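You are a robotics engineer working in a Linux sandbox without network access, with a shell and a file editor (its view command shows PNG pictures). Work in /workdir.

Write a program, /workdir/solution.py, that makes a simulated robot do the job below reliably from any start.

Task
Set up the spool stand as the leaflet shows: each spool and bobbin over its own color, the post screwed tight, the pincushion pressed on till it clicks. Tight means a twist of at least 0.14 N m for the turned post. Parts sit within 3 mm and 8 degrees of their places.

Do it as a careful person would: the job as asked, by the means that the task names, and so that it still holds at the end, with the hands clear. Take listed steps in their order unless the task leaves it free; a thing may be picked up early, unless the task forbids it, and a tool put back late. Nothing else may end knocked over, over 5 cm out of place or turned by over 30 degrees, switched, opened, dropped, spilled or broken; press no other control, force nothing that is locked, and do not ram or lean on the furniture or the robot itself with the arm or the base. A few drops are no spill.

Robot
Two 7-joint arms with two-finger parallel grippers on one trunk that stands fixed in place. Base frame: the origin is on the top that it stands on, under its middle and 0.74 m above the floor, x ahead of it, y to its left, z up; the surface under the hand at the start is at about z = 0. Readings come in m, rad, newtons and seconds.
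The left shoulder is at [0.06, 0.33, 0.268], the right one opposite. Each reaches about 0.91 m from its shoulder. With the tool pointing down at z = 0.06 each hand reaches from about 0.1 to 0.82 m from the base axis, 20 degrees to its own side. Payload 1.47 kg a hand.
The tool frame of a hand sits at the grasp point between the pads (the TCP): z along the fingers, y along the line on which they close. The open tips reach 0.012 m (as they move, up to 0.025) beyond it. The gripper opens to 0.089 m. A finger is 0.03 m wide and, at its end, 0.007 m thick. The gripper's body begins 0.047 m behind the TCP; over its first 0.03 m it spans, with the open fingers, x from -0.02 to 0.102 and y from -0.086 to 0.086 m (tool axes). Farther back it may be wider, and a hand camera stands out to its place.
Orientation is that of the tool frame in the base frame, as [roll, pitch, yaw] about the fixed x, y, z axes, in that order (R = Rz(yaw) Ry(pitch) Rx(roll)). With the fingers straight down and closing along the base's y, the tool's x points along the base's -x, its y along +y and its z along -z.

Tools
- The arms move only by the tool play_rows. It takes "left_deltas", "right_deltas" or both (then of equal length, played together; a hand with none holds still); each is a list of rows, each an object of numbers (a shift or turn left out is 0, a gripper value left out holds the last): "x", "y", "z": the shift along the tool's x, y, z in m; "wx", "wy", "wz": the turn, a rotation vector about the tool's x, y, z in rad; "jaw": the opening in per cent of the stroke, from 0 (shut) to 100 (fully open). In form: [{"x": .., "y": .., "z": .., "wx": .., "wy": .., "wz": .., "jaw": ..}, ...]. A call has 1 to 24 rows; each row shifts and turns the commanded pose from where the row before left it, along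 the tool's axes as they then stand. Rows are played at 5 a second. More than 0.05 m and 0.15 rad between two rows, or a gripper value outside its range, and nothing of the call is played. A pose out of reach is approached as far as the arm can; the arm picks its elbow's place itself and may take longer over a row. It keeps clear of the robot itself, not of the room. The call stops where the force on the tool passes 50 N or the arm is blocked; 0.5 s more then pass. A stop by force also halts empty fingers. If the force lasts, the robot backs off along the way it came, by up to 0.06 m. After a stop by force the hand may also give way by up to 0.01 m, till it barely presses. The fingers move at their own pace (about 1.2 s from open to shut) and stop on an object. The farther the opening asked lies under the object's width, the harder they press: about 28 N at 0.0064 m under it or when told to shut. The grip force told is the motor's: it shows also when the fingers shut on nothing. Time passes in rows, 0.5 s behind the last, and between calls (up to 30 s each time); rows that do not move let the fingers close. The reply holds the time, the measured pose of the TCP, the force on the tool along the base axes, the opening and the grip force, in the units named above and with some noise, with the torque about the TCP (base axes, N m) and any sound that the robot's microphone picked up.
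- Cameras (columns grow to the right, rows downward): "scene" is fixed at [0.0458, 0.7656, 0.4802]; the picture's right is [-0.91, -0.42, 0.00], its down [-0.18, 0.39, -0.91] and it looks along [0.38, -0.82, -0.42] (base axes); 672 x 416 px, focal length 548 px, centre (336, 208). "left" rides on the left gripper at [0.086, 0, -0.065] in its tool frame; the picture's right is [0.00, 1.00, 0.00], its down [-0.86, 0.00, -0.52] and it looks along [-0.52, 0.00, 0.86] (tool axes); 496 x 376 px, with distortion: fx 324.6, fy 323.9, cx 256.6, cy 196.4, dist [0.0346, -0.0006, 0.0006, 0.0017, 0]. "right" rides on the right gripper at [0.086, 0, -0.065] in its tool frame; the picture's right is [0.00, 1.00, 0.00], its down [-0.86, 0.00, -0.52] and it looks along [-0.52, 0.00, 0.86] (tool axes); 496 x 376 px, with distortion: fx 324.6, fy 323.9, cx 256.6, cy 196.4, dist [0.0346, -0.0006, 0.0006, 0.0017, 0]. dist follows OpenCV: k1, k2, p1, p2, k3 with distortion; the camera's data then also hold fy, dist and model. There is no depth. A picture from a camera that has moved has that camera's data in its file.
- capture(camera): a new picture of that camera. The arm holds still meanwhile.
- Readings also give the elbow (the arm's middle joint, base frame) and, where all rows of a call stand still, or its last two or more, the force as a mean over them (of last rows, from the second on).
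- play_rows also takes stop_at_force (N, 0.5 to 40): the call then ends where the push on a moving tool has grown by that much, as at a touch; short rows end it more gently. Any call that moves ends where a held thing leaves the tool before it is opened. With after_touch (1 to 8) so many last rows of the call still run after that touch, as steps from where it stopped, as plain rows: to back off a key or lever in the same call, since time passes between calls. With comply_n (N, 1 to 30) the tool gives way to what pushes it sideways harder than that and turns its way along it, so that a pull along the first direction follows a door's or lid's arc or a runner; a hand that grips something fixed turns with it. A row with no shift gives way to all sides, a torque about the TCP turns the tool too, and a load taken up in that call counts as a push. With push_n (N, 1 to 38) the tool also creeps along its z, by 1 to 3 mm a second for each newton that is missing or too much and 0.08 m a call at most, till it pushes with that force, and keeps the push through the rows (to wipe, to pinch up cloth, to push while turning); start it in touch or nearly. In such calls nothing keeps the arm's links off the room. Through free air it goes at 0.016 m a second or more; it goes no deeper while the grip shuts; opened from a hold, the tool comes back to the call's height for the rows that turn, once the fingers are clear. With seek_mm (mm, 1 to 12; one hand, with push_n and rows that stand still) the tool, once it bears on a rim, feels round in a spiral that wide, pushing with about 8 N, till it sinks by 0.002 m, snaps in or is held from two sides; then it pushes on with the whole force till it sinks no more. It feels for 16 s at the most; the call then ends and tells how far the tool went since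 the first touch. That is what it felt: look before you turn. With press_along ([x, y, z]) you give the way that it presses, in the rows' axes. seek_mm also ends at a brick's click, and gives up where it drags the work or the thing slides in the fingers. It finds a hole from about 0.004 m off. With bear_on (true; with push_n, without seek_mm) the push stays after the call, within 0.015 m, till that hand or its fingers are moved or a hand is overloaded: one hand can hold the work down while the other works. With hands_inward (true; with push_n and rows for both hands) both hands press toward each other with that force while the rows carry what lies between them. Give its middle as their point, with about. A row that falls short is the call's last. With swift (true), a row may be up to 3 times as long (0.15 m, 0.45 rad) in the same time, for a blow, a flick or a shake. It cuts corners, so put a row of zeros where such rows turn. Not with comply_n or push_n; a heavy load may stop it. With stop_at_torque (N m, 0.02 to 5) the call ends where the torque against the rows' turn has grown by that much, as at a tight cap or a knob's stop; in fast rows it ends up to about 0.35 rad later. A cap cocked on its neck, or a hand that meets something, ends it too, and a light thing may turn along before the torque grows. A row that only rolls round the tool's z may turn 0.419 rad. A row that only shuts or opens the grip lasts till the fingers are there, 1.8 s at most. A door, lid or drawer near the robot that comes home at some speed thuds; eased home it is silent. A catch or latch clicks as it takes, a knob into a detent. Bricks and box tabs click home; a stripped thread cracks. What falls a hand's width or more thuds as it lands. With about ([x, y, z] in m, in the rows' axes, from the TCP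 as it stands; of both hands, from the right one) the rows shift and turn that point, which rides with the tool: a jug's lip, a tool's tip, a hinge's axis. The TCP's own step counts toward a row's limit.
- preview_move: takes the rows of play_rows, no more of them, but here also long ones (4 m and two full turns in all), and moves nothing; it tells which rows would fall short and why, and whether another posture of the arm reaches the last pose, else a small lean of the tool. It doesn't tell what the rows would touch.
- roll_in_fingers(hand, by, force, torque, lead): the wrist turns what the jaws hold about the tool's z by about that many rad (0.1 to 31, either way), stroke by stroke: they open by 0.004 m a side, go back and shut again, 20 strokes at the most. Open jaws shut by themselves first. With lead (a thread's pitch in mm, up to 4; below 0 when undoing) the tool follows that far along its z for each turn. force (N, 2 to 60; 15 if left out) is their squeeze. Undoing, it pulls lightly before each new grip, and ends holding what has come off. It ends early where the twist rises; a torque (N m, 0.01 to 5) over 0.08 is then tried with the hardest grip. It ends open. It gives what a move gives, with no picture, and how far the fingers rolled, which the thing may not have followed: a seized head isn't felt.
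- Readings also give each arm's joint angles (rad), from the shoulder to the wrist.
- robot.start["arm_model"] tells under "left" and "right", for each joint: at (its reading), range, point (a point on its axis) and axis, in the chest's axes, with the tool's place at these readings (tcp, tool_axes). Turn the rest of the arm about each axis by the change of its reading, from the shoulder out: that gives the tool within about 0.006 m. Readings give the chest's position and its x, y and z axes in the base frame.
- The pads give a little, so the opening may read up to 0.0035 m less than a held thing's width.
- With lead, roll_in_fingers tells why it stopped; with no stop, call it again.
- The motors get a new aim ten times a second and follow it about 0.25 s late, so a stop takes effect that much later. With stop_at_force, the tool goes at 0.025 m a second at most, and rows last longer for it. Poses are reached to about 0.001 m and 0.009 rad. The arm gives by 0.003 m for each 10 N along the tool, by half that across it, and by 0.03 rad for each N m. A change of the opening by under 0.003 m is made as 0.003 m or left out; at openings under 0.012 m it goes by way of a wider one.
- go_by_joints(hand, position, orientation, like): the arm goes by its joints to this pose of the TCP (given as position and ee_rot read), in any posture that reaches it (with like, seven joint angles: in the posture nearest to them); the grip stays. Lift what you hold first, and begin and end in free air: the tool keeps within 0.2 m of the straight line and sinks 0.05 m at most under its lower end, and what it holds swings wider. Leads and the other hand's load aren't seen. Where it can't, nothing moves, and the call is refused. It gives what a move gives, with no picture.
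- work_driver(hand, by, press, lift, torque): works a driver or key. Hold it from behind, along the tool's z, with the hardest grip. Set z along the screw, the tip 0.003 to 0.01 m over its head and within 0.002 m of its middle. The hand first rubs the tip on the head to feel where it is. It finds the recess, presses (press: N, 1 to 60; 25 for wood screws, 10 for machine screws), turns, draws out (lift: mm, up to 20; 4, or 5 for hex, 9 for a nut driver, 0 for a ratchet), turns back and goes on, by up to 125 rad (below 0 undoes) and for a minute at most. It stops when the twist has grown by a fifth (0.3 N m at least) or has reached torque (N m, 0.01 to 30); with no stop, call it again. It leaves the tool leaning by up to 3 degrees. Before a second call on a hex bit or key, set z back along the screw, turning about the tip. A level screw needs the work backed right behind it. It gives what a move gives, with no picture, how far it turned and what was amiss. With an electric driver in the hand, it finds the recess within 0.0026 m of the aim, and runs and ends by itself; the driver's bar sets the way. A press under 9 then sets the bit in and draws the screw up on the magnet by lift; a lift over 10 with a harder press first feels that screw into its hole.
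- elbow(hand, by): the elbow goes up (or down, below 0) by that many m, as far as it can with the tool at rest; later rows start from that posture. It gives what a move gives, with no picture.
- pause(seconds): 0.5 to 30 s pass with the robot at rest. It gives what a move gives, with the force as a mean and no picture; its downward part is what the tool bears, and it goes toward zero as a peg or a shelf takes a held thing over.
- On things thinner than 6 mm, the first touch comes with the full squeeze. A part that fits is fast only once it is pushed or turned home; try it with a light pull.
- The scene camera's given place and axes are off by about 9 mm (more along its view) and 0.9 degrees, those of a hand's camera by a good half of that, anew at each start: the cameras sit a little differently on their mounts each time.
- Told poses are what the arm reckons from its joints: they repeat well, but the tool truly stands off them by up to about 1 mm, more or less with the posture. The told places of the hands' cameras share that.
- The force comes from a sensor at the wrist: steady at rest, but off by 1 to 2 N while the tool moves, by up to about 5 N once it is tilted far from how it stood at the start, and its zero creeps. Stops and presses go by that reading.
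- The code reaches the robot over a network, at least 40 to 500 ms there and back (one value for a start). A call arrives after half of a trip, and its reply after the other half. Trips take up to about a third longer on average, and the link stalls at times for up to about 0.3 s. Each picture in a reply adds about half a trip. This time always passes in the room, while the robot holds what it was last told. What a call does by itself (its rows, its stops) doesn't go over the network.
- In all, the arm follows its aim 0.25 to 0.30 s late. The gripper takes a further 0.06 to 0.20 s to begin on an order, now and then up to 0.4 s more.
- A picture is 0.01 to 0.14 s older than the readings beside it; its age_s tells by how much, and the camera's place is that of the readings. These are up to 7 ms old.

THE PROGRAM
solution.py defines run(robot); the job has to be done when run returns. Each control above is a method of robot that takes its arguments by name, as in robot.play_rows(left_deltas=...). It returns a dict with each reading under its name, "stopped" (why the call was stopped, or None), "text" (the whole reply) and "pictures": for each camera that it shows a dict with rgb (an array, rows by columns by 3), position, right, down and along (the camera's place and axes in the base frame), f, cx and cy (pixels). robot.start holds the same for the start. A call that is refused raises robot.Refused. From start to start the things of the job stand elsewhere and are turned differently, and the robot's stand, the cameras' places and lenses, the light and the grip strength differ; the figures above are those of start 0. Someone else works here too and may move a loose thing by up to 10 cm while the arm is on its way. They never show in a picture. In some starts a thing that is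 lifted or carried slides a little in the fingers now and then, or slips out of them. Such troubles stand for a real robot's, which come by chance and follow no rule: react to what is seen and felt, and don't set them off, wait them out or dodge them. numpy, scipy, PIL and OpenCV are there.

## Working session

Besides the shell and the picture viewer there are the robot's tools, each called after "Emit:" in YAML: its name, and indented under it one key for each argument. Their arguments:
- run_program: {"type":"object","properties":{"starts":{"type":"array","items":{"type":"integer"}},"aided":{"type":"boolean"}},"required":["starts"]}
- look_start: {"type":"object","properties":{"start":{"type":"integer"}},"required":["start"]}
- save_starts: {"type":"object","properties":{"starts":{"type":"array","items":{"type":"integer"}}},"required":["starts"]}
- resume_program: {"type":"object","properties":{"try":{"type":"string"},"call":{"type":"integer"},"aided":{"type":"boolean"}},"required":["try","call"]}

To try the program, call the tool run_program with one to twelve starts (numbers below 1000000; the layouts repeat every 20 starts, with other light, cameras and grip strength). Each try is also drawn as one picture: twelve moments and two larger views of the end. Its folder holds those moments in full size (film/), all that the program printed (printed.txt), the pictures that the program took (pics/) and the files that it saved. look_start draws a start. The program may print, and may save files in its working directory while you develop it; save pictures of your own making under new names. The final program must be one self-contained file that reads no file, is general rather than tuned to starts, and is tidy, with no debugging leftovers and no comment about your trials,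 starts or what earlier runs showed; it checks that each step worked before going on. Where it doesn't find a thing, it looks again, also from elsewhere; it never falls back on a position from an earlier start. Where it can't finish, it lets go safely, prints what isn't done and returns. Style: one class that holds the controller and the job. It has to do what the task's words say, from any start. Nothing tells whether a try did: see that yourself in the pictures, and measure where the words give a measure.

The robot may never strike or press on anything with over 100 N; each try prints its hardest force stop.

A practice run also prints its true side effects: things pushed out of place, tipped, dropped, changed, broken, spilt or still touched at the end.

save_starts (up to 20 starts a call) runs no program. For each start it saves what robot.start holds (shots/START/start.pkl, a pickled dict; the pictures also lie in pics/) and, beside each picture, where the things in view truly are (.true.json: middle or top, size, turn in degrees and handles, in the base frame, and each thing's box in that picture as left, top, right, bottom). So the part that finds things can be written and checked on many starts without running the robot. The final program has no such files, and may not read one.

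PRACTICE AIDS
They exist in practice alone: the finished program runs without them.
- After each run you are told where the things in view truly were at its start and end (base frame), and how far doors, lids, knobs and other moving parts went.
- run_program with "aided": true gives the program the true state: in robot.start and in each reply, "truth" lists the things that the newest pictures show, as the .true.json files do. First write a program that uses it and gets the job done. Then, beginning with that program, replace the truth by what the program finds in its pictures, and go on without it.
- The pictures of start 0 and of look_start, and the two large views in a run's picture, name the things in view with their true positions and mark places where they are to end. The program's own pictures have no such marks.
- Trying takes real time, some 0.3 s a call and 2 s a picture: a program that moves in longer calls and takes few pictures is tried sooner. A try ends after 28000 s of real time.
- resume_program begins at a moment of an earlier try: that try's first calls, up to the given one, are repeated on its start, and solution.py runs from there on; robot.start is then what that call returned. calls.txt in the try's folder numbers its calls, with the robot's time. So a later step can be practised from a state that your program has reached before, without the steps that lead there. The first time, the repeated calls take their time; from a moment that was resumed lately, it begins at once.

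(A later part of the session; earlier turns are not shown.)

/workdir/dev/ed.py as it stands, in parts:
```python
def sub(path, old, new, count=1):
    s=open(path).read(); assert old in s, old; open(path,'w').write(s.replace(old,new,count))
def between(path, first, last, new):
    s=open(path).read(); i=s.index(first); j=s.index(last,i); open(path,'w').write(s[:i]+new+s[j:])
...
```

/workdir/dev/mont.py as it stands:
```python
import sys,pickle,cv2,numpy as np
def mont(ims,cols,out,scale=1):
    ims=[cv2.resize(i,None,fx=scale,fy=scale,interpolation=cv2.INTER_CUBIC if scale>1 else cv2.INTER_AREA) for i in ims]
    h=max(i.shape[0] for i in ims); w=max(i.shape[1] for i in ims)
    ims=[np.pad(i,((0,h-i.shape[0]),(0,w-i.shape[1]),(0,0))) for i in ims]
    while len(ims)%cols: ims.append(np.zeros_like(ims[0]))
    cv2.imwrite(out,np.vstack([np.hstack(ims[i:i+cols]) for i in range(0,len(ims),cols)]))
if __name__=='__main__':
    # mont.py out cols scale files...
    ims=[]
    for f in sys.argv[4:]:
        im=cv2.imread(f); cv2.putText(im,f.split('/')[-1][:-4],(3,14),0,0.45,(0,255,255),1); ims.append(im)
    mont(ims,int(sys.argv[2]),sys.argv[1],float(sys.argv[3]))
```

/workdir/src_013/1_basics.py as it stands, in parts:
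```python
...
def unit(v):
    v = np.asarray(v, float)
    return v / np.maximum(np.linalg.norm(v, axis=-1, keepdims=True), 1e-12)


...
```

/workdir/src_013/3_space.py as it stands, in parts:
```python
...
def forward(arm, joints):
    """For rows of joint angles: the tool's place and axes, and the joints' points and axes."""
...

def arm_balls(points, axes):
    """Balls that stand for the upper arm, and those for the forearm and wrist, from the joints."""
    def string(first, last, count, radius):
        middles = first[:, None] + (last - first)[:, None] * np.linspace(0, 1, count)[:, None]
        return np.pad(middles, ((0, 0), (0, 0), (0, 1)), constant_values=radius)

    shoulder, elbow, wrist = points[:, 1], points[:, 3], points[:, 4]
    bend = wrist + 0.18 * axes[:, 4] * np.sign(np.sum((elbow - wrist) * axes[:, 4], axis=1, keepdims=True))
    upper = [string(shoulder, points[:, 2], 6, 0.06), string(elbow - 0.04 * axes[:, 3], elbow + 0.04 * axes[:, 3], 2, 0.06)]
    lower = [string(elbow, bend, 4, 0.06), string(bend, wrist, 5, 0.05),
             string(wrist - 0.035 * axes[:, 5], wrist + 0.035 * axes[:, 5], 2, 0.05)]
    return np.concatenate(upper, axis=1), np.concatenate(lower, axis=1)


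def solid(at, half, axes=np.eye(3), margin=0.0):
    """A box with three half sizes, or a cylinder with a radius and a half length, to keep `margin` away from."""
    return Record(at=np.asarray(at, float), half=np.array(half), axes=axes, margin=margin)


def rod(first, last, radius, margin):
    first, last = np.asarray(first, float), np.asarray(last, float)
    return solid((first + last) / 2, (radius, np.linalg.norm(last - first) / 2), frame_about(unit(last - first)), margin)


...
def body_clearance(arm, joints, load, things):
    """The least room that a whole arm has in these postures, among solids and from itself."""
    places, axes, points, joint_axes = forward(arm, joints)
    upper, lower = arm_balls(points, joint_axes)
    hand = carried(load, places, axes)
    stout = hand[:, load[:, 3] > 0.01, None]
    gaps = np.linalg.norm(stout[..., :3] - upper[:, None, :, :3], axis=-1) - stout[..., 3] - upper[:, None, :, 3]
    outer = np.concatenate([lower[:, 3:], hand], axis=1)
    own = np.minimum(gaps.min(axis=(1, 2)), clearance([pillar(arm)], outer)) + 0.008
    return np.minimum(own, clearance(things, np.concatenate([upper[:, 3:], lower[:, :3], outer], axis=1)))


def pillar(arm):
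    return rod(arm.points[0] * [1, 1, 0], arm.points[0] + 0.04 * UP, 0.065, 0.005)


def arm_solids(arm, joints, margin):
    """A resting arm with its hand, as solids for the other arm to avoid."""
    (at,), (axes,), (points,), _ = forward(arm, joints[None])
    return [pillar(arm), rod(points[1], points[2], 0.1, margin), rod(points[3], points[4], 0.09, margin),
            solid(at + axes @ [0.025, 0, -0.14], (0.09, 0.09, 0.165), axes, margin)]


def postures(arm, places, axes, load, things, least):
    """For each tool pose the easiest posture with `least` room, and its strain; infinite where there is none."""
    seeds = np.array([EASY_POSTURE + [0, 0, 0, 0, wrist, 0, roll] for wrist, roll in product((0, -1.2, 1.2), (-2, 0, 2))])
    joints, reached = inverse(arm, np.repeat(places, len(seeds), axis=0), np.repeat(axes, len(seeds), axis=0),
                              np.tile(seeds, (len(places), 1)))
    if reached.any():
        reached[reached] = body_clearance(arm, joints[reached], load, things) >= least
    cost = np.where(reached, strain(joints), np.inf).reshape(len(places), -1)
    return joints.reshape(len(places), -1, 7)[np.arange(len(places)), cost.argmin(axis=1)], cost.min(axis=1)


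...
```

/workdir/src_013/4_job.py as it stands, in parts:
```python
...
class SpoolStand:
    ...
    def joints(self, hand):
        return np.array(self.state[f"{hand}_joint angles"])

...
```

```bash
cd /workdir && sed -n 300,545p src/2_vision.py; cat dev/hooks.py; cat dev/ed.py; cat dev/c1.py
```

```text
            match = 2 * sample(view.shade[part.colour if finish == "own" else finish], pixels[:, faces]) - 1
            worth = 0.25 if finish == "wood" else 1.0
            shown += np.sum(weight[:, faces] * np.minimum(match, worth), axis=1)
            due += np.sum(weight[:, faces], axis=1) * worth
    return shown, due


def shows(part, view):
    """Whether the colours in a view don't speak against a part being where it is thought to be."""
    shown, due = likeness(part, [view], part.at[None], part.axis[None])
    return shown[0] > -0.3 * due[0] or due[0] < 0.5 * KINDS[part.kind].half * KINDS[part.kind].radius


def has_shifted(part, view):
    """Whether the colours in a view fit a part much better a little way from where it is thought to be."""
    shifts = grid_points(*[np.arange(-4, 5) * 0.006] * 2, (0.0,))
    shown, due = likeness(part, [view], part.at + shifts, np.tile(part.axis, (len(shifts), 1)))
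    return shown.max() - max(shown[len(shifts) // 2], 0) > 0.35 * due.max()


def evolve(rate, guesses, vary):
    """Improve rows of guesses by ever smaller random changes, and give the best row."""
    scores = rate(guesses)
    for step in range(12):
        keep = np.argsort(-scores)[:max(4, int(64 * 0.72 ** step))]
        brood = vary(np.repeat(guesses[keep], 200 // len(keep), axis=0), 0.8 ** step)
        families = np.concatenate([guesses[keep, None], brood.reshape(len(keep), -1, guesses.shape[1])], axis=1)
        scores = np.column_stack([scores[keep], rate(brood).reshape(len(keep), -1)])
        guesses, scores = families[np.arange(len(keep)), scores.argmax(axis=1)], scores.max(axis=1)
    return guesses[scores.argmax()]


def match_base(view, base, seated, spread):
    """The base's rough pose within `spread` of its last one, by its colours and those of the parts seated on it."""
    chance, middle = np.random.default_rng(0), Record(at=np.zeros(3), yaw=0.0, order=base.order)
    top = grid_points(*[np.arange(-0.066, 0.07, 0.006)] * 2, (PAD_TOP,))
    top = top[np.linalg.norm(top[:, :2], axis=1) < BASE_RADIUS - 0.002]
    from_pads = np.linalg.norm(top - pad_places(middle)[:, None], axis=-1)
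    covered = [COLOURS.index(part.colour) for part in seated if part.kind == "spool"]
    bare = np.all(from_pads[covered] > KINDS["spool"].radius, axis=0)
    plain = 1 - sum(view.shade[finish] for finish in ("wood", "white", *COLOURS))
    patches = [(view.shade[colour], top[bare & (apart < PAD_RADIUS)]) for colour, apart in zip(COLOURS, from_pads)]
    patches.append((plain, top[from_pads.min(axis=0) > PAD_RADIUS]))
    cell = 0.006 ** 2 * unit(view.at - base.at)[2]

    def rate(rows):
        def placed(points):
            return base.at + rows[:, None] * [1, 1, 0] + points @ turn(-(base.yaw + rows[:, 2:] / PAD_RING) * UP)

        score = sum(cell * sample((2 * shade - 1) * view.clear, project(view, placed(points))).sum(axis=1)
                    for shade, points in patches if len(points))
        return score + sum(likeness(part, [view], placed(seat_on(middle, part)[None])[:, 0], np.tile(UP, (len(rows), 1)))[0]
                           for part in seated)

    guesses = chance.uniform(-spread, spread, size=(int(100 + 600000 * spread ** 2), 3))
    best = evolve(rate, guesses, lambda rows, scale: rows + chance.normal(size=rows.shape) * scale * min(spread / 3, 0.01))
    return moved_base(base, *best)


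def resting_guess(part, views, seed, tilt, highest):
    """The pose of about this tilt, resting near `seed` and at most so high, that best matches a part's colours."""
    shape, chance = KINDS[part.kind], np.random.default_rng(0)
    axes = np.sin(tilt) * heading(np.arange(32) * np.pi / 16) + np.cos(tilt) * UP
    sway = 0.2 * (np.sin(tilt) > 0.1)

    def rate(rows):
        return likeness(part, views, rows[:, :3], rows[:, 3:])[0]

    def vary(rows, scale):
        places = rows[:, :3] + chance.normal(size=(len(rows), 3)) * scale * 0.22 * max(shape.radius, shape.half)
        new_axes = unit(rows[:, 3:] + chance.normal(size=places.shape) * scale * sway * [1, 1, 0.4])
        places[:, 2] = np.clip(places[:, 2], hang(part.kind, new_axes), hang(part.kind, new_axes) + highest)
        return np.hstack([places, new_axes])

    best = evolve(rate, vary(np.hstack([np.tile(seed, (len(axes), 1)), axes]), 1.0), vary)
    return Record(at=best[:3], axis=best[3:], shown=rate(best[None])[0])


def measure_part(part, views, seed, highest, hops=10):
    """The pose of a part that rests near `seed`: the best fit from each way that it can lie."""
    guesses = [resting_guess(part, views, seed, tilt, highest) for tilt in np.radians(KINDS[part.kind].tilts)]
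    most = max(guess.shown for guess in guesses)
    guesses = [guess for guess in guesses if guess.shown >= min(most, 0.6 * most)]
    if part.kind == "post":
        guesses += [Record(at=guess.at - 0.008 * guess.axis, axis=-guess.axis) for guess in guesses]
    guesses += [] if part.at is None else [part]
    return settle(part, views, best_fit(part, views, guesses, resting(part, highest), hops), highest)


def resting(part, highest, rise=None):
    """Misfits for a part that sinks into the table, lies above `highest`, or whose axis lacks this rise."""
    def prior(at, axis):
        low = at[2] - hang(part.kind, axis)
        askew = [] if rise is None else axis[:2] if abs(rise) == 1 else [axis[2] - rise]
        return np.append(np.divide(askew, 0.001), (low - np.clip(low, 0, highest)) / 0.0002)
    return prior


def settle(part, views, fit, highest):
    """Make exact a fit that nearly stands or lies flat."""
    for tilt in np.radians(KINDS[part.kind].flat):
        for flip in (1, -1)[:1 + KINDS[part.kind].reversible]:
            if abs(angle_between(flip * fit.axis, UP) - tilt) < 0.14:
                axis = np.sin(tilt) * unit(flip * fit.axis * [1, 1, 0]) + np.cos(tilt) * UP
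                return fit_outline(part, views, Record(at=fit.at, axis=axis), resting(part, highest, np.cos(tilt)))
    return fit


def fit_held(part, view, hold):
    """Where a part sits between the pads, in the tool frame: as it was thought to, or slid down and swung round.

    One view tells little about depth, so each guess is only let move the way that the part can slide.
    """
    def refine(start, start_axis, sway):
        def prior(new_at, new_axis):
            return np.append((new_at - start) @ ways.T / [0.0005, 0.00003, 0.0003], (new_axis - start_axis) / sway)

        fit = fit_outline(part, [view], Record(at=start, axis=start_axis), prior)
        fit.merit -= 0.12 * (np.linalg.norm(fit.at - at) > 0.004) + 0.12 * (sway > 0.001)
        return fit

    closing, pivot = view.tool_axes[:, 1], view.tool_at + view.tool_axes[:, 2] * (tip_reach(view.opening) - 0.008)
    at, axis = view.tool_at + view.tool_axes @ hold.at, view.tool_axes @ hold.axis
    down = unit(closing * closing[2] - UP)
    ways, slides = np.array([down, np.cross(down, closing), closing]), np.arange(-0.003, 0.04, 0.002)[:, None] * down
    swings = turn(np.radians(np.arange(-96, 97, 6))[:, None] * closing)
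    places = (pivot + swings @ (at - pivot) + slides[:, None]).reshape(-1, 3)
    axes = np.tile(swings @ axis, (len(slides), 1))
    fits = [refine(at + slide, axis, 0.001) for slide in slides]
    fits += [refine(places[k], axes[k], 0.01) for k in np.argsort(-likeness(part, [view], places, axes)[0])[:6]]
    fit = max(fits, key=lambda fit: fit.merit)
    fit.at, fit.axis = (fit.at - view.tool_at) @ view.tool_axes, unit(fit.axis @ view.tool_axes * [1, 0, 1])
    return fit


def search_part(part, views, highest_at):
    """The best fit of a part among all patches of its colour on the table, or None."""
    shape, seeds = KINDS[part.kind], []
    patches = [blob for view in views for blob in blobs(view, part.colour, shape.radius + 0.004)
               if 0.03 < blob.area / (4 * shape.half * shape.radius) < 3
               and 0.0 < blob.at[0] < 0.75 and abs(blob.at[1]) < 0.65]
    for blob in sorted(patches, key=lambda blob: abs(np.log(blob.area / (3 * shape.half * shape.radius)))):
        if all(np.linalg.norm(blob.at - seed) > shape.radius for seed in seeds):
            seeds.append(blob.at)
    fits = []
    for seed in seeds[:8]:
        near = [view for view in views if sample(view.clear, project(view, seed + heading(np.arange(6.0))[None] * 0.012)).any()]
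        if near:
            fits.append(measure_part(part, near, seed, highest_at(seed), hops=3))
    return max((fit for fit in fits if fit.share > 0.1), key=lambda fit: fit.merit, default=None)


def best_fit(part, views, guesses, prior, hops=10):
    """The best outline fit from these guesses, tried again from poses round about it."""
    chance = np.random.default_rng(0)
    best = max((fit_outline(part, views, guess, prior) for guess in guesses), key=lambda fit: fit.merit)
    for _ in range(hops):
        hop = Record(at=best.at + chance.normal(size=3) * 0.13 * KINDS[part.kind].radius,
                     axis=unit(best.axis + chance.normal(size=3) * min(0.003 / KINDS[part.kind].half, 0.3)))
        best = max(best, fit_outline(part, views, hop, prior), key=lambda fit: fit.merit)
    return best


def contour(kind, view, at, axis):
    """The edges of a part that a view can see: their points and directions, in the part's own axes."""
    shape, frame = KINDS[kind].fine, frame_about(axis)
    way = unit((view.at - at) @ frame - shape.edges)
    one, other = np.sum(shape.one_side * way, axis=1), np.sum(shape.other_side * way, axis=1)
    drawn = (one * other < 0) | shape.crease & (np.maximum(one, other) > 0.1)
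    sight = shape.edges[drawn, None] + way[drawn, None] * np.geomspace(0.001, 0.09, 20)[:, None]
    depth = np.minimum(girth(kind, sight[..., 2]) - np.linalg.norm(sight[..., :2], axis=-1),
                       KINDS[kind].half - np.abs(sight[..., 2]))
    drawn[drawn] = depth.max(axis=1) < 0.0002
    return shape.edges[drawn], shape.run[drawn]


def mark_edges(kind, view, at, axis, reach):
    """The picture's edges next to a part's expected ones, each with its weight."""
    points, runs = (a @ frame_about(axis).T for a in contour(kind, view, at, axis))
    pixels = project(view, at + points)
    normals = unit((project(view, at + points + runs) - pixels)[:, ::-1] * [1, -1])
    offsets, strength = edge_offsets(view.contrast, pixels, normals, reach)
    strength /= sample(view.rgb, pixels[None])[0].mean(axis=1) + 15
    length = np.linalg.norm(np.cross(runs, unit(view.at - at)), axis=1) / 0.003
    visible = sample(view.clear, pixels[None])[0] * length
    return Record(view=view, points=points, edge=pixels + normals * offsets[:, None], normals=normals,
                  length=length.sum(), visible=visible.sum(), weight=visible * np.clip(strength / 0.15 - 0.2, 0, 1))


def fit_outline(part, views, guess, prior):
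    """Move a guess of a part's pose till its edges lie on the pictures' edges.

    `prior(at, axis)` gives further misfits. With the pose come, for each view, the share of the
    outline that is `seen` and the share of that which is `matched`; then the `share` of the part
    that has its colour, and a `merit` that sums these up.
    """
    def misses(mark, x):
        points = at + x[:3] + mark.points @ turn(frame_about(axis)[:, :2] @ x[3:]).T
        return np.sum((project(mark.view, points) - mark.edge) * mark.normals, axis=1)

    def moved(x):
        return at + x[:3], turn(frame_about(axis)[:, :2] @ x[3:]) @ axis

    def misfit(x):
        return np.concatenate([misses(mark, x) * np.sqrt(mark.weight) for mark in marks]
                              + [prior(*moved(x)), x * [300, 300, 300, 4, 4]])

    def forgiving_edges(z):
        """Cauchy's loss with its two derivatives for the edges, plain squares for the rest."""
        on_edge = np.arange(len(z)) < sum(len(mark.weight) for mark in marks)
        return np.where(on_edge, [np.log1p(z), 1 / (1 + z), -1 / (1 + z) ** 2], [z, np.ones_like(z), np.zeros_like(z)])

    at, axis = guess.at, guess.axis
    for reach in (4, 3, 2, 2):
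        marks = [mark_edges(part.kind, view, at, axis, reach) for view in views]
        x = least_squares(misfit, np.zeros(5), loss=forgiving_edges, f_scale=reach / 3,
                          x_scale=[1e-3] * 3 + [0.05] * 2, max_nfev=6).x
        matched = np.array([np.sum(mark.weight / (1 + (misses(mark, x) / 1.2) ** 4)) for mark in marks])
        at, axis = moved(x)
    length, visible = np.array([(mark.length, mark.visible + 1e-6) for mark in marks]).T
    shown, due = likeness(part, views, at[None], axis[None])
    share = shown[0] / (due[0] + 1e-9)
    return Record(at=at, axis=axis, seen=visible / length, matched=matched / visible, share=share,
                  merit=(matched.sum() + 0.25 * share * visible.sum()) / (visible.sum() + 0.3 * length.mean()))


def leaflet_axes(leaflet):
    """The sheet's axes as columns: into it, along its foot, and up its face."""
    return turn(leaflet.yaw * UP) @ turn([0.0, LEAFLET_LEAN, 0.0])


def leaflet_face(leaflet):
    """Points all over the leaflet's printed face."""
    along, up = np.meshgrid(np.linspace(-0.5, 0.5, 15) * LEAFLET_WIDTH, np.linspace(0, LEAFLET_LENGTH, 12))
    return leaflet.at + np.column_stack([0 * up.ravel(), along.ravel(), up.ravel()]) @ leaflet_axes(leaflet).T


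def find_furniture(views):
    """The boards and the leaflet, whose place is the middle of its foot."""
    chart = paleness_map(views, 0.75 * BOARD_TOP)
    boards = [find_sheet(chart, size, np.arange(0, np.pi, 0.09)) for size in BOARD_SIZES]
    leaflet = find_sheet(chart, (0.04, LEAFLET_WIDTH), np.arange(-0.7, 0.7, 0.07), open_behind=True)
    leaflet.at = leaflet.at - 0.018 * heading(leaflet.yaw)
    return boards, leaflet




# ======== DEV HOOKS ========
import pickle, time, traceback, functools
np.set_printoptions(suppress=True, linewidth=200)
LOG = open('log.txt', 'w'); TRUE = {}; TAPE = []; DEPTH = [0]; CTL = []
def log(*a): print(' ' * DEPTH[0] + ' '.join(str(x) for x in a), file=LOG, flush=True)
def mm(v): return np.round(np.asarray(v, float) * 1e3, 1)
def tname(p): return {'post': 'turned post', 'cushion': 'tomato pincushion', 'spool': p.colour + ' quilting spool', 'bobbin': p.name}[p.kind]
def tilt_of(p, a): return np.degrees(np.arccos(np.clip(abs(a[2]) if KINDS[p.kind].reversible else a[2], -1, 1)))
def versus(p, at, axis):
    t = TRUE.get(tname(p))
    s = f'{p.name} at {mm(at)} tilt {tilt_of(p, axis):.0f} az {np.degrees(np.arctan2(axis[1], axis[0])):.0f}'
    return s + (f" | ERR {mm(at - t['centre'])} true tilt {t['tilt']} (#{t['n']})" if t else '')
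class Proxy:
    def __init__(s, r):
        s.r, s.start, s.Refused, s.n = r, r.start, r.Refused, 0; s.note(r.start)
    def note(s, rep):
        for t in rep.get('truth') or []:
            o = TRUE.get(t['name'])
            if o and np.linalg.norm(np.subtract(o['centre'], t['centre'])) > 0.003 and not (CTL and CTL[0].load and tname(CTL[0].load.part) == t['name']):
                log(f"** {t['name']} moved {o['centre']} (#{o['n']}) -> {t['centre']} tilt {t['tilt']}")
            TRUE[t['name']] = {**t, 'n': s.n}
    def __getattr__(s, name):
        def call(**k):
            s.n += 1
            try: rep = getattr(s.r, name)(**k)
            except s.Refused as e:
                log(f'#{s.n} {name} REFUSED {e}', k); raise
            h = k.get('hand') or k.get('camera') or ('left' if 'left_deltas' in k else 'right' if 'right_deltas' in k else None)
            if name == 'capture': log(f'#{s.n} capture {h}'); s.note(rep)
            elif h:
                rows = k.get(h + '_deltas', []); o = {a: (np.round(b, 2).tolist() if a == 'press_along' else b) for a, b in k.items() if a not in (h + '_deltas', 'hand', 'position', 'orientation', 'like')}
                extra = [l for l in rep['text'].split('\n') if any(w in l for w in ('heard', 'rolled', 'went since', 'short'))]
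                log(f"#{s.n} t{rep['time']:.0f} {name[:4]} {h[0]} {len(rows) or ''} {o or ''} p{mm(rep[h + '_position'])} w{rep[h + '_grip_width'] * 1e3:.1f} F{np.round(rep[h + '_contact_force'], 1)} q{np.round(rep[h + '_joint angles'], 2)}", rep['stopped'] or '', extra or '',
                    'POSTURE OFF' if 'like' in k and np.abs(np.subtract(k['like'], rep[h + '_joint angles'])).max() > 0.2 else '')
            else: log(f"#{s.n} {name} torque", rep['left_torque'], rep['right_torque'])
            return rep
        return call
def wrap(name, after=None):
    f = getattr(SpoolStand, name)
    @functools.wraps(f)
    def g(self, *a, **k):
        log('>', name, *[getattr(x, 'name', x) for x in a if isinstance(x, str) or hasattr(x, 'name')]); DEPTH[0] += 1; t = time.process_time()
        try:
            r = f(self, *a, **k)
            if after: after(self, r, *a, **k)
            return r
        except Exception as e:
            if not getattr(e, 'told', 0): log('!!', name, repr(e)); e.told = 1
            raise
        finally:
            DEPTH[0] -= 1
    setattr(SpoolStand, name, g)
def a_plan(s, p, part, rests):
    ac = lambda x: np.degrees(np.arccos(np.clip(x, -1, 1)))
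    log('NONE' if p is None else p.hand + ' cost %.1f+%.1f lean %2.0f->%2.0f open %.0f hold %s %s drop %.0f %s' % (p.grasp.cost, p.placing.cost, ac(-p.grasp.axes[2, 2]), ac(-p.placing.axes[2, 2]), p.grasp.opening * 1e3, mm(p.grasp.hold.at), np.round(p.grasp.hold.axis, 2), p.placing.drop * 1e3, 'seat' if p.placing.goal.on_stand else 'rest %s %.0f' % (mm(p.placing.goal.at), np.degrees(p.placing.goal.tilt))))
def a_part(s, r, *a):
    p = next(x for x in a if hasattr(x, 'kind')); log(versus(p, p.at, p.axis) if p.at is not None else f'{p.name} NOT FOUND')
def a_hold(s, r, *a):
    if s.load:
        at, ax = s.pose(s.load.hand); log('held', mm(s.load.at), np.round(s.load.axis, 3), versus(s.load.part, at + ax @ s.load.at, ax @ s.load.axis))
def a_base(s, r, *a):
    t = TRUE.get('spool stand base'); log('base', r, mm(s.base.at), '%.2f' % np.degrees(s.base.yaw), t and mm(s.base.at - t['centre'])[:2], *(np.round(s.cameras[x].error * 1e3, 1) for x in a if isinstance(x, str)))
def a_survey(s, r):
    for b, n in zip(s.boards + [s.leaflet], ('quilting thread board', 'pincushion board', 'spool stand leaflet')):
        t = TRUE.get(n); log(n, mm(b.at), '%.0f %.2f' % (np.degrees(b.yaw), b.score), t and (t['centre'], t['yaw']))
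for n, f in dict(survey=a_survey, install=None, plan=a_plan, grip=a_hold, set_down=None, mount=None, thread_on=None, screw_tight=None, press_on=None, press_from_above=None, release=None, confirm=None,
                 inspect=None, recover=None, withdraw=None, calibrate=a_base, check_base=a_base, find_base=a_base, search=a_part, measure=a_part, check_hold=a_hold, sits=lambda s, r, *a: log(r), holds_twist=lambda s, r, *a: log(r)).items():
    if hasattr(SpoolStand, n): wrap(n, f)
def spy(name, fmt):
    f = globals()[name]
    def g(*a, **k):
        r = f(*a, **k)
        if sys._getframe(1).f_locals.get('self') is not None or name == 'settle' and sys._getframe(2).f_code.co_name == 'measure': log(name, fmt(r))
        return r
    globals()[name] = g
import sys
FIT = lambda r: r and f'{mm(r.at)} {np.round(r.axis, 2)} merit {r.merit:.2f} share {r.share:.2f} seen {np.round(r.seen, 2)} matched {np.round(r.matched, 2)}'
for n in ('fit_outline', 'measure_part', 'fit_held', 'search_part'): spy(n, FIT)
spy('fit_base', lambda r: f'{mm(r.at)} seen {r.seen:.2f} matched {r.matched:.2f}')
def run(robot):
    try:
        CTL.append(SpoolStand(Proxy(robot))); CTL[0].run()
    except Exception:
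        traceback.print_exc(file=sys.stdout); log(traceback.format_exc())
    log('cpu %.0f' % time.process_time())
def sub(path, old, new, count=1):
    s=open(path).read(); assert old in s, old; open(path,'w').write(s.replace(old,new,count))
def between(path, first, last, new):
    s=open(path).read(); i=s.index(first); j=s.index(last,i); open(path,'w').write(s[:i]+new+s[j:])
B,V,S,J='src/1_basics.py','src/2_vision.py','src/3_space.py','src/4_job.py'
exec(open('dev/data.py').read())
import re
st=pickle.load(open('shots/0/start.pkl','rb'))
def cases(pat):
    for r in sorted(glob.glob(pat)):
        n=int(r.split('start')[1]); st=pickle.load(open(f'shots/{n%20}/start.pkl','rb')); arms={h:make_arm(st,h) for h in HANDS}; Q={h:np.array(st[h+'_joint angles']) for h in HANDS}; last=None
        if not os.path.exists(r+'/log.txt'): continue
        for l in open(r+'/log.txt'):
            m=re.search(r'#(\d+) t\d+ (\w+) (\w) .* q\[([^\]]*)\]',l)
            if m:
                h={'l':'left','r':'right'}[m.group(3)]; Q[h]=np.array(m.group(4).split(),float)
                yield r,int(m.group(1)),h,arms,dict(Q),('would meet' in l and re.search(r'would meet ([^;]*)',l).group(1))
def chain(arm,q):
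    (at,),(ax,),(P,),(A,)=forward(arm,q[None]); return np.vstack([P[0]*[1,1,0],P,at]),A
def segdist(a,b):
    t=np.linspace(0,1,21)[:,None]; return np.linalg.norm((a[0]+t*(a[1]-a[0]))[:,None]-(b[0]+t*(b[1]-b[0])),axis=-1).min()
if __name__=='__main__':
  prev=None
  for r,n,h,arms,Q,why in cases('runs/01[1-9]_*'):
    if why and (prev is None or np.abs(prev-Q[h]).max()>0.02):
        prev=Q[h]; o=HANDS[1-HANDS.index(h)]; a,_=chain(arms[h],Q[h]); b,_=chain(arms[o],Q[o])
        D=np.array([[segdist(a[i:i+2],b[j:j+2]) for j in range(len(b)-1)] for i in range(len(a)-1)]); i,j=np.unravel_index(D.argmin(),D.shape)
        print(r[5:],n,h,why,'min %.3f'%D.min(),'mine',i,'other',j,'| model room %.3f'%body_clearance(arms[h],Q[h][None],hand_balls(0.03),arm_solids(arms[o],Q[o],0.0))[0], 'wrist',np.round(a[5:8],2).tolist(),'other',np.round(b[2:6],2).tolist())
```

```bash
cd /workdir && cat > /tmp/e1.py <<'EOF'
exec(open('dev/ed.py').read())
# shoulder housing
between(S,'def arm_solids(arm, joints, margin):','def postures(','''def arm_solids(arm, joints, margin):
    """A resting arm with its hand, as solids for the other arm to avoid."""
    (at,), (axes,), points, joint_axes = forward(arm, joints[None])
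    (housing,), (housing_end,) = shoulder_housing(points, joint_axes)
    return [pillar(arm), rod(housing, housing_end, 0.0, 0.07 + margin),
            rod(points[0, 1], points[0, 2], 0.1, margin), rod(points[0, 3], points[0, 4], 0.09, margin),
            solid(at + axes @ [0.025, 0, -0.14], (0.09, 0.09, 0.165), axes, margin)]


''')
sub(S,'def arm_balls(points, axes):','''def shoulder_housing(points, axes):
    """The two ends of the housing that stands out beside the shoulder, from the joints."""
    end = points[:, 1] + 0.08 * axes[:, 1]
    return end, end + 0.1 * unit(points[:, 2] - points[:, 1])


def arm_balls(points, axes):''')
sub(S,'''    upper = [string(shoulder, points[:, 2], 6, 0.06), string(elbow - 0.04 * axes[:, 3], elbow + 0.04 * axes[:, 3], 2, 0.06)]
''','''    upper = [string(*shoulder_housing(points, axes), 2, 0.06), string(shoulder, points[:, 2], 6, 0.06),
             string(elbow - 0.04 * axes[:, 3], elbow + 0.04 * axes[:, 3], 2, 0.06)]
''')
sub(S,'np.concatenate([upper[:, 3:], lower[:, :3], outer], axis=1)','np.concatenate([upper[:, 5:], lower[:, :3], outer], axis=1)')
EOF
python /tmp/e1.py && bash dev/build.sh dev && cat dev/build.sh dev/data.py | head -60; python dev/c1.py 2>&1 | cut -c1-200
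```

```text
1991 solution.py
#!/bin/bash
# build.sh [dev]  -> solution.py (with the logging hooks if "dev")
cd /workdir; cat src/*.py > solution.py
[ "$1" = dev ] && cat dev/hooks.py >> solution.py
python -m py_compile solution.py && wc -l solution.py
import pickle,glob,sys,os,time
sys.path.insert(0,'dev')
from mont import mont
for f in sorted(glob.glob('src/*.py')): exec(compile(open(f).read(),f,'exec'))
RUNS=sorted(glob.glob('runs/009_*')+glob.glob('runs/010_*'))
def shots(r): return pickle.load(open(r+'/shots.pkl','rb'))
def meta(r): return pickle.load(open(r+'/meta.pkl','rb'))
def truth(layout):
    import json
    T={}
    for c in ('scene','left','right'):
        for t in json.load(open(f'shots/{layout}/pics/000_{c}.true.json'))['things']: T[t['name']]=t
    return T
np.set_printoptions(suppress=True,linewidth=170)
CAMERA_AT = np.array([0.0858, 0.0, -0.0651])
CAMERA_AXES = Rotation.from_matrix(np.array([[0.0, -0.8563, -0.5165], [1.0, 0.0, 0.0], [0.0, -0.5165, 0.8563]])).as_matrix()
def load(r,errors=None):
    S=shots(r); cams={}
    for h in HANDS:
        cams[h]=Record(told_at=CAMERA_AT,told_axes=CAMERA_AXES,error=np.zeros(6) if errors is None else errors[h],white=white_of([s['pic'] for s in S if s['cam']==h and s['tag']=='survey']))
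    V=[]
    for s in S:
        v=make_view(s['pic'],cams[s['cam']],s['state'][s['cam']+'_grip_width']); v.hand=s['cam']; v.tag=s['tag']; v.truth=s['truth']; V.append(v)
    return V,cams
PAL=dict(red=(0,0,255),yellow=(0,255,255),blue=(255,80,0),green=(0,200,0),brown=(200,0,200),wood=(90,130,160),white=(255,255,255),black=(60,60,60))
def paint(v):
    im=sum(v.shade[k][...,None]*np.array(c) for k,c in PAL.items())
    return np.clip(im*(0.4+0.6*v.clear[...,None]),0,255).astype(np.uint8)
def bgr(v,g=0.75): return (255*np.clip(v.rgb[:,:,::-1]/255,0,1)**g).astype(np.uint8).copy()
def mkpart(n):
    k='post' if 'post' in n else 'cushion' if 'tomato' in n else 'bobbin' if 'bobbin' in n else 'spool'
    return Record(at=None,axis=UP,name=n,kind=k,colour={'post':'brown','cushion':'red'}.get(k,n.split()[0]))
PARTS=['tomato pincushion','turned post']+[c+' quilting spool' for c in COLOURS]+[c+' bobbin' for c in COLOURS]
def overlay(v,kind,at,axis,half=0.04,size=240,guess=None):
    c=project(v,at); R=half*v.lens[0,0]/((at-v.at)@v.axes[:,2]); k=size/2/R
    M=np.array([[k,0,size/2-k*c[0]],[0,k,size/2-k*c[1]]]); im=cv2.warpAffine(bgr(v,0.6),M,(size,size),flags=cv2.INTER_CUBIC)
    hid=cv2.warpAffine(v.clear,M,(size,size)); im=(im*(0.6+0.4*hid[...,None])).astype(np.uint8)
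    for (a,b,col) in ([(guess.at,guess.axis,(255,0,255))] if guess else [])+[(at,axis,(0,255,0))]:
        p,_=contour(kind,v,a,b)
        for u in project(v,a+p@frame_about(b).T): cv2.circle(im,tuple(np.round(M[:,:2]@u+M[:,2]).astype(int).tolist()),0,col,-1)
    return im
011_start24 79 left the other arm min 0.186 mine 4 other 2 | model room -0.025 wrist [[0.18, -0.2, 0.34], [0.18, -0.2, 0.34], [0.25, -0.2, 0.24]] other [[0.06, -0.33, 0.27], [-0.08, -0.27, 0.52], [-0.
011_start24 123 right the robot's body min 0.506 mine 4 other 2 | model room 0.030 wrist [[0.15, -0.17, 0.29], [0.15, -0.17, 0.29], [0.26, -0.16, 0.26]] other [[0.06, 0.33, 0.27], [-0.1, 0.27, 0.51], 
013_start52 59 left the other arm min 0.230 mine 6 other 0 | model room -0.019 wrist [[0.15, -0.11, 0.34], [0.15, -0.11, 0.34], [0.22, -0.17, 0.26]] other [[0.06, -0.33, 0.27], [-0.08, -0.27, 0.52], [
013_start54 61 left the other arm min 0.221 mine 6 other 0 | model room -0.015 wrist [[0.17, -0.11, 0.37], [0.17, -0.11, 0.37], [0.23, -0.19, 0.29]] other [[0.06, -0.33, 0.27], [-0.08, -0.27, 0.52], [
013_start54 64 left the other arm min 0.211 mine 6 other 0 | model room -0.020 wrist [[0.16, -0.11, 0.38], [0.16, -0.11, 0.38], [0.22, -0.19, 0.3]] other [[0.06, -0.33, 0.27], [-0.08, -0.27, 0.52], [-
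013_start55 49 left the other arm min 0.170 mine 6 other 0 | model room -0.018 wrist [[0.18, -0.12, 0.31], [0.18, -0.12, 0.31], [0.17, -0.2, 0.22]] other [[0.06, -0.33, 0.27], [-0.08, -0.29, 0.52], [-
013_start55 245 left the other arm min 0.189 mine 6 other 0 | model room -0.006 wrist [[0.19, -0.11, 0.34], [0.19, -0.11, 0.34], [0.19, -0.2, 0.25]] other [[0.06, -0.33, 0.27], [-0.07, -0.27, 0.52], [
013_start55 258 left the other arm min 0.186 mine 6 other 0 | model room -0.010 wrist [[0.19, -0.11, 0.34], [0.19, -0.11, 0.34], [0.19, -0.2, 0.25]] other [[0.06, -0.33, 0.27], [-0.08, -0.27, 0.52], [
013_start55 271 left the other arm min 0.187 mine 6 other 0 | model room -0.008 wrist [[0.19, -0.11, 0.34], [0.19, -0.11, 0.34], [0.19, -0.2, 0.25]] other [[0.06, -0.33, 0.27], [-0.08, -0.27, 0.52], [
013_start66 61 left the other arm min 0.200 mine 6 other 1 | model room -0.021 wrist [[0.17, -0.12, 0.38], [0.17, -0.12, 0.38], [0.21, -0.21, 0.3]] other [[0.06, -0.33, 0.27], [-0.08, -0.27, 0.52], [-
```

```bash
cd /workdir && cat dev/p1.py dev/dry.sh; grep -n "install\|plan\|NONE\|cost\|!!\|ERR" runs/013_start57/log.txt | head -50 | cut -c1-220
```

```text
# kinematic dry run of the job on true layouts (no vision)
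exec(open('dev/data.py').read())
import traceback
class Fake:
    class Refused(Exception): pass
    def __init__(s,layout):
        s.start=pickle.load(open(f'shots/{layout}/start.pkl','rb')); s.st={k:v for k,v in s.start.items() if k not in('pictures','arm_model')}
        s.arms={h:make_arm(s.start,h) for h in HANDS}; s.n=0; s.width=None
    def put(s,h,q):
        (at,),(ax,),_,_=forward(s.arms[h],q[None]); s.st={**s.st,f'{h}_position':at.tolist(),f'{h}_ee_rot':Rotation.from_matrix(ax).as_euler('xyz').tolist(),f'{h}_joint angles':q.tolist(),'stopped':None,'text':'snap',f'{h}_contact_force':[0,0,0]}
    def go_by_joints(s,hand,position,orientation,like):
        s.n+=1; s.put(hand,np.array(like)); return s.st
    def play_rows(s,left_deltas=None,right_deltas=None,**o):
        s.n+=1; h='left' if left_deltas else 'right'; q=np.array(s.st[f'{h}_joint angles']); (at,),(ax,),_,_=forward(s.arms[h],q[None])
        for r in left_deltas or right_deltas:
            at=at+ax@[r.get(k,0) for k in 'xyz']; ax=ax@turn([r.get('w'+k,0) for k in 'xyz'])
            (q,),(ok,)=inverse(s.arms[h],at[None],ax[None],q[None],rounds=12)
            if not ok and VERB: print('   !! row unreachable',np.round(at,3),np.round(q,2))
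            if 'jaw' in r: s.st={**s.st,f'{h}_grip_width':r['jaw']/100*STROKE if r['jaw'] else s.width}
        s.put(h,q); return s.st
class Dry(SpoolStand):
    def survey(s):
        T=truth(s.layout); rng=np.random.default_rng(s.seed)
        b=T['spool stand base']; s.base=Record(at=np.array(b['centre'])*[1,1,0],yaw=rng.uniform(0,6.3),order=1)
        l=T['spool stand leaflet']; yaw=np.radians(l['yaw']+90); s.leaflet=Record(at=np.array(l['centre'])*[1,1,0]-0.0965*heading(yaw),yaw=yaw)
        s.boards=[Record(at=np.array(T[n]['centre'])*[1,1,0],yaw=np.radians(T[n]['yaw']),size=z) for n,z in zip(('quilting thread board','pincushion board'),BOARD_SIZES)]
        for p in s.parts:
            t=T.get({'post':'turned post','cushion':'tomato pincushion','spool':p.colour+' quilting spool','bobbin':p.name}[p.kind])
            if t is None: p.done=True; p.at=s.seat(p); continue
            pass; ti=np.radians(t['tilt']); p.at=np.array(t['centre'])
            az=np.radians(t['yaw']) if p.kind=='post' else rng.uniform(0,6.3)
            if 10<t['tilt']<60:
                bd=s.boards[0]; loc=(p.at-bd.at)@turn(bd.yaw*UP); k=np.argmax(np.abs(loc[:2])-np.divide(bd.size,2)); az=bd.yaw+k*np.pi/2+(loc[k]<0)*np.pi
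            p.axis=np.sin(ti)*heading(az)+np.cos(ti)*UP; p.at[2]=max(p.at[2],hang(p.kind,p.axis)); p.last_seen=p.at
        s.park('right'); s.park('left')
    def install(s,p):
        if not p.done: super().install(p)
    def look(s,h):
        a=s.pose(h)[1]@s.cameras[h].told_axes; return Record(yaw=np.arctan2(-a[1,2],-a[0,2]))
    def thread_on(s,h,p,at,drop): s.glide(h,at); return True
    def measure(s,p):
        v=[]
        for _ in range(2): v.append(s.look_at(s.hands_for(p.at),p.at,v,part=p))
        return v
    def grip(s,hand,part,grasp,views):
        s.robot.width=held_width(part.kind,grasp.hold.axis); s.park(s.other(hand))
        s.travel(hand,grasp.at+HOVER*UP,grasp.axes,grasp.joints,grasp.opening); s.glide(hand,grasp.at); s.set_jaws(hand,0)
        s.load=Record(hand=hand,part=part,at=grasp.hold.at,axis=grasp.hold.axis); part.last_seen,part.at=part.at,None
    def plan(s,part,goals):
        t=time.process_time(); p=super().plan(part,goals); ac=lambda x: np.degrees(np.arccos(np.clip(x,-1,1)))
        if VERB or p is None or p.cost>3 and not(part.kind=='post' and p.cost<6.5 and p.placing.goal.tilt==0):
            print('  ',part.name.ljust(13),'tilt %3.0f'%ac(part.axis[2]),'NONE' if p is None else p.hand[0]+' cost %.1f+%.1f lean %2.0f->%2.0f open %.0f hold %s drop %.0f %s'%(p.grasp.cost,p.placing.cost,ac(-p.grasp.axes[2,2]),ac(-p.placing.axes[2,2]),p.grasp.opening*1e3,np.round(p.grasp.hold.at[::2]*1e3),p.placing.drop*1e3,'seat' if p.placing.goal.on_stand else 'rest %s %.0f'%(np.round(p.placing.goal.at,2),np.degrees(p.placing.goal.tilt))),'%.0fs'%(time.process_time()-t))
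        return p
    def set_down(s,h,p,pl):
        super().set_down(h,p,pl); p.at=pl.goal.at.copy()
        if 0<pl.goal.tilt<0.8: p.at=pl.goal.at+(KINDS[p.kind].half-hang(p.kind,pl.way))*UP; p.axis=UP
    def check_hold(s,h): return s.look(h)
    def check_base(s,v): return True
    def sits(s,p,v): return True
    def screw_tight(s,*a): s.load=None; a[1].at,a[1].axis=s.seat(a[1]),UP
    def press_on(s,*a): pass
TRIES=5
VERB=len(sys.argv)>3
for L in eval(sys.argv[1]):
    r=Fake(L); d=Dry(r); d.layout=L; d.seed=int(sys.argv[2])*100+L; t=time.time(); print('== layout',L)
    try: d.run()
    except Exception: traceback.print_exc()
    print('   calls',r.n,'time %.0f'%(time.time()-t),flush=True)
(timeout 570 python dev/p1.py "range(0,10)" $1 2>&1| grep -v "in place\|is set up" > v/o1.txt &  timeout 570 python dev/p1.py "range(10,20)" $1 2>&1| grep -v "in place\|is set up" > v/o2.txt; wait) ; cat v/o1.txt v/o2.txt | uniq | grep -v calls
51:  post at [ 235.9 -261.3   18.2] tilt 84 az -75 | ERR [-0.1  0.7 -0.8] true tilt 84 (#43)
54:  pincushion at [ 216.1 -328.2   30.7] tilt 0 az -75 | ERR [ 0.1 -0.2 -1.3] true tilt 0 (#43)
57:  red spool at [308.9   1.5  29.2] tilt 0 az -134 | ERR [-0.1  0.5  0.2] true tilt 0 (#43)
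60:  yellow spool at [631.8 487.9  25.5] tilt 57 az -130 | ERR [355.8 332.9  -3.5] true tilt 0 (#43)
66:  red bobbin at [365.4  76.8   6.6] tilt 0 az 166 | ERR [-0.6  0.8  0.6] true tilt 0 (#43)
69:  yellow bobbin at [303.6  99.1  13.7] tilt 0 az 136 | ERR [-0.4  0.1 -0.3] true tilt 0 (#43)
72:  blue bobbin at [199.  178.2   6. ] tilt 0 az -5 | ERR [-0.   0.2 -0. ] true tilt 0 (#43)
76:> install post
89:  post at [ 235.6 -261.1   18.5] tilt 84 az -75 | ERR [-0.4  0.9 -0.5] true tilt 84 (#49)
90: > plan post
91:  NONE
102:  pincushion at [ 217.1 -327.7   30.9] tilt 11 az -169 | ERR [ 1.1  0.3 -1.1] true tilt 0 (#53)
103: > plan pincushion
104:  right cost 0.9+0.1 lean 27->38 open 64 hold [ 3.7  0.  16.7] [-0.61 -0.   -0.79] drop 0 rest [212. -24.  32.] 0
114:  held [ 4.2  0.  16.3] [-0.609 -0.    -0.793] pincushion at [ 217.  -327.2   31.1] tilt 13 az -167 | ERR [ 1.   0.8 -0.9] true tilt 0 (#56)
123:   held [ 4.5  0.1 16.7] [-0.609  0.    -0.793] pincushion at [211.9 -23.5  81.1] tilt 0 az -36 | ERR [-0.1  1.5 -1.9] true tilt 13 (#65)
144:  post at [ 235.5 -261.2   18.2] tilt 84 az -75 | ERR [-0.5  0.8 -0.8] true tilt 84 (#77)
145: > plan post
146:  NONE
158:  post at [ 234.8 -260.8   18.7] tilt 84 az -74 | ERR [-1.2  1.2 -0.3] true tilt 84 (#81)
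159: > plan post
160:  right cost 4.5+0.1 lean 54->30 open 33 hold [-17.1   0.   -3.3] [-0.5  -0.   -0.87] drop 0 rest [212.   84.   57.5] 0
171:  held [-17.2  -0.   -2.3] [-0.5   -0.    -0.866] post at [ 235.3 -261.1   18.9] tilt 85 az -74 | ERR [-0.7  0.9 -0.1] true tilt 84 (#85)
180:   held [-18.   -0.4  -3.7] [-0.5    0.    -0.866] post at [211.3  84.3 108.4] tilt 0 az -173 | ERR [0.3 1.3 0.4] true tilt 0 (#94)
205:  post at [211.2  83.3  56.8] tilt 0 az 139 | ERR [-0.8  0.3 -1.2] true tilt 0 (#109)
206: > plan post
207:  left cost 0.1+0.1 lean  0-> 0 open 39 hold [ 0.   0.  47.3] [ 0.  0. -1.] drop 0 seat
217:  held [-0.3 -0.  46.8] [ 0.  0. -1.] post at [211.2  83.1  56.8] tilt 0 az -94 | ERR [-0.8  0.1 -1.2] true tilt 0 (#112)
225:   held [-0.3  0.6 47.5] [ 0.  0. -1.] post at [ 282.8 -158.2  100.6] tilt 0 az -176 | ERR [-0.2  0.8 -1.4] true tilt 0 (#120)
259:> install red spool
272:  red spool at [308.9   1.4  28.8] tilt 0 az 41 | ERR [-0.1  0.4 -0.2] true tilt 0 (#141)
273: > plan red spool
274:  left cost 0.1+0.2 lean  7-> 8 open 43 hold [-0.   0.  21.7] [ 0.13  0.   -0.99] drop 0 seat
284:  held [ 1.2 -0.  23.1] [ 0.131  0.    -0.991] red spool at [308.8   1.   28.7] tilt 0 az 2 | ERR [-0.2  0.  -0.3] true tilt 0 (#144)
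292:   held [ 1.   0.4 24.5] [ 0.131  0.    -0.991] red spool at [ 259.4 -119.7  119.9] tilt 0 az 45 | ERR [-0.6  0.3 -2.1] true tilt 0 (#152)
317:> install yellow spool
333:   yellow spool at [755.9 597.   23.2] tilt 62 az -127 | ERR [479.9 442.   -5.8] true tilt 0 (#168)
334:  yellow spool at [755.9 597.   23.2] tilt 62 az -127 | ERR [479.9 442.   -5.8] true tilt 0 (#168)
337:  !! measure NoWay('no place to look from can be reached')
358:  yellow spool at [275.4 155.7  27.2] tilt 0 az -160 | ERR [-0.6  0.7 -1.8] true tilt 0 (#181)
369:  yellow spool at [275.7 155.5  29. ] tilt 0 az 155 | ERR [-0.3  0.5 -0. ] true tilt 0 (#185)
370: > plan yellow spool
371:  left cost 0.1+0.3 lean  7-> 8 open 43 hold [-0.   0.  21.7] [-0.13 -0.   -0.99] drop 0 seat
381:  held [-1.2  0.  22.4] [-0.131 -0.    -0.991] yellow spool at [275.8 155.5  28.8] tilt 0 az -4 | ERR [-0.2  0.5 -0.2] true tilt 0 (#188)
389:   held [-0.8  0.1 25.3] [-0.13  -0.    -0.991] yellow spool at [ 261.9 -196.8  118.1] tilt 0 az -82 | ERR [-0.1  0.2 -2.9] true tilt 0 (#196)
413:> install blue spool
424:  blue spool at [215.   35.7  21. ] tilt 0 az -40 | ERR [-10.    5.7  -8. ] true tilt 0 (#212)
436:  blue spool at [224.2  30.2  28.7] tilt 0 az 75 | ERR [-0.8  0.2 -0.3] true tilt 0 (#217)
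437: > plan blue spool
438:  left cost 0.1+0.4 lean  0-> 0 open 43 hold [-0.   0.  21.7] [ 0.  0. -1.] drop 0 seat
```

```bash
cd /workdir && sed -n 70,76p runs/013_start57/log.txt | cut -c1-200; sed -n 51,54p runs/013_start57/log.txt | cut -c1-200; grep -n "base" runs/013_start57/log.txt | head -4 | cut -c1-200; ls runs/013_start57/ runs/013_start57/pics | head -30
```

```text
 > search blue bobbin
  search_part [199.  178.2   6. ] [ 0. -0.  1.] merit 0.76 share 0.67 seen [1. 1. 1.] matched [0.87 0.54 0.59]
  blue bobbin at [199.  178.2   6. ] tilt 0 az -5 | ERR [-0.   0.2 -0. ] true tilt 0 (#43)
 quilting thread board [256.  50.   0.] 90 0.69 ([0.257, 0.051, 0.004], -88.0)
 pincushion board [ 280. -350.    0.] 0 0.62 ([0.28, -0.35, 0.004], -90.0)
 spool stand leaflet [ 392.  -168.7    0. ] -4 0.62 ([0.488, -0.179, 0.133], -94.0)
> install post
  post at [ 235.9 -261.3   18.2] tilt 84 az -75 | ERR [-0.1  0.7 -0.8] true tilt 84 (#43)
 > search pincushion
  search_part [ 216.1 -328.2   30.7] [ 0. -0.  1.] merit 0.53 share 0.52 seen [1. 1. 1.] matched [0.39 0.53 0.42]
  pincushion at [ 216.1 -328.2   30.7] tilt 0 az -75 | ERR [ 0.1 -0.2 -1.3] true tilt 0 (#43)
29:  base None [ 284.2 -157.2    0. ] 122.04 [0.2 0.8] [0.3 0.1 1.7 5.4 4.2 2.3]
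48:  base None [ 283.9 -157.5    0. ] 121.90 [-0.1  0.5] [ 1.9 -0.8 11.4  4.9 -5.8  2.5]
84:  > check_base
85:   fit_base [ 283.4 -158.1    1.6] seen 0.38 matched 0.84
runs/013_start57/:
calls.txt
film
film.png
log.txt
pics
printed.txt
solution.py

runs/013_start57/pics:
000_left.json
000_left.png
000_right.json
000_right.png
000_scene.json
000_scene.png
004_left.json
004_left.png
007_left.json
007_left.png
009_left.json
009_left.png
013_right.json
013_right.png
016_right.json
016_right.png
018_right.json
018_right.png
021_right.json
021_right.png
```

```bash
cd /workdir && cat dev/s1.py dev/lg.py; python dev/s1.py runs/013_start57 "[47,49,77,81]"
```

```text
exec(open('dev/lg.py').read())
R=Run(sys.argv[1]); ns=eval(sys.argv[2]); V=[R.view(n) for n in ns]
cv2.imwrite('v/a.png',np.vstack([np.hstack([bgr(v,0.6) for v in V]),np.hstack([paint(v) for v in V])]))
exec(open('dev/data.py').read())
import re,json
from PIL import Image
def vec(s): return np.array(s.split(),float)
class Run:
    def __init__(s,r):
        s.r=r; s.lines=open(r+'/log.txt').read().split('\n'); files=sorted(f for f in glob.glob(r+'/pics/*.png') if not os.path.basename(f).startswith('000'))
        files.sort(key=lambda f:int(os.path.basename(f).split('_')[0]))
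        s.caps={}; W={h:STROKE for h in HANDS}; s.err={}; s.holds=[]; cal=None; held=None
        for i,l in enumerate(s.lines):
            m=re.search(r'#(\d+) t\d+ (\w+) (\w) .* w([\d.]+) F',l)
            if m: W[{'l':'left','r':'right'}[m.group(3)]]=float(m.group(4))/1e3
            m=re.search(r'#(\d+) capture (\w+)',l)
            if m: last=int(m.group(1)); s.caps[last]=(files[len(s.caps)],m.group(2),W[m.group(2)])
            m=re.search(r'> calibrate (\w+)',l)
            if m: cal=m.group(1)
            if cal and l.strip().startswith('base None'): s.err[cal]=vec(l[l.rindex('[')+1:-1])/1e3; cal=None
            m=re.search(r'held \[([^\]]*)\] \[([^\]]*)\] (.*) at \[([^\]]*)\].*ERR \[([^\]]*)\] true tilt (\d+) \(#(\d+)',l)
            if m and 'fit_held' not in l:
                new=Record(at=vec(m.group(1))/1e3,axis=unit(vec(m.group(2))),name=m.group(3),true=(vec(m.group(4))-vec(m.group(5)))/1e3,tilt=int(m.group(6)),n=last,fresh=int(m.group(7))==last)
                if 'fit_held' in s.lines[i-1]: new.prior=held; s.holds.append(new)
                else: held=new
        s.cams={h:Record(told_at=CAMERA_AT,told_axes=CAMERA_AXES,error=s.err.get(h,np.zeros(6)),white=white_of([s.pic(n) for n in [n for n in s.caps if s.caps[n][1]==h][:3]])) for h in HANDS}
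    def pic(s,n):
        f=s.caps[n][0]; p={k:np.array(v) if isinstance(v,list) else v for k,v in json.load(open(f[:-4]+'.json')).items()}; p['rgb']=np.array(Image.open(f).convert('RGB')); return p
    def view(s,n): return make_view(s.pic(n),s.cams[s.caps[n][1]],s.caps[n][2])
def part_named(n): return mkpart({'pincushion':'tomato pincushion'}.get(n,n))
def draw(v,kind,poses):
    im=bgr(v,0.6); im=(im*(0.7+0.3*v.clear[...,None])).astype(np.uint8)
    for (a,b),col in zip(poses,((255,0,255),(0,255,0),(255,255,0))):
        p,_=contour(kind,v,a,b)
        for u in project(v,a+p@frame_about(b).T): cv2.circle(im,tuple(np.round(u).astype(int).tolist()),0,col,-1)
    return im
```

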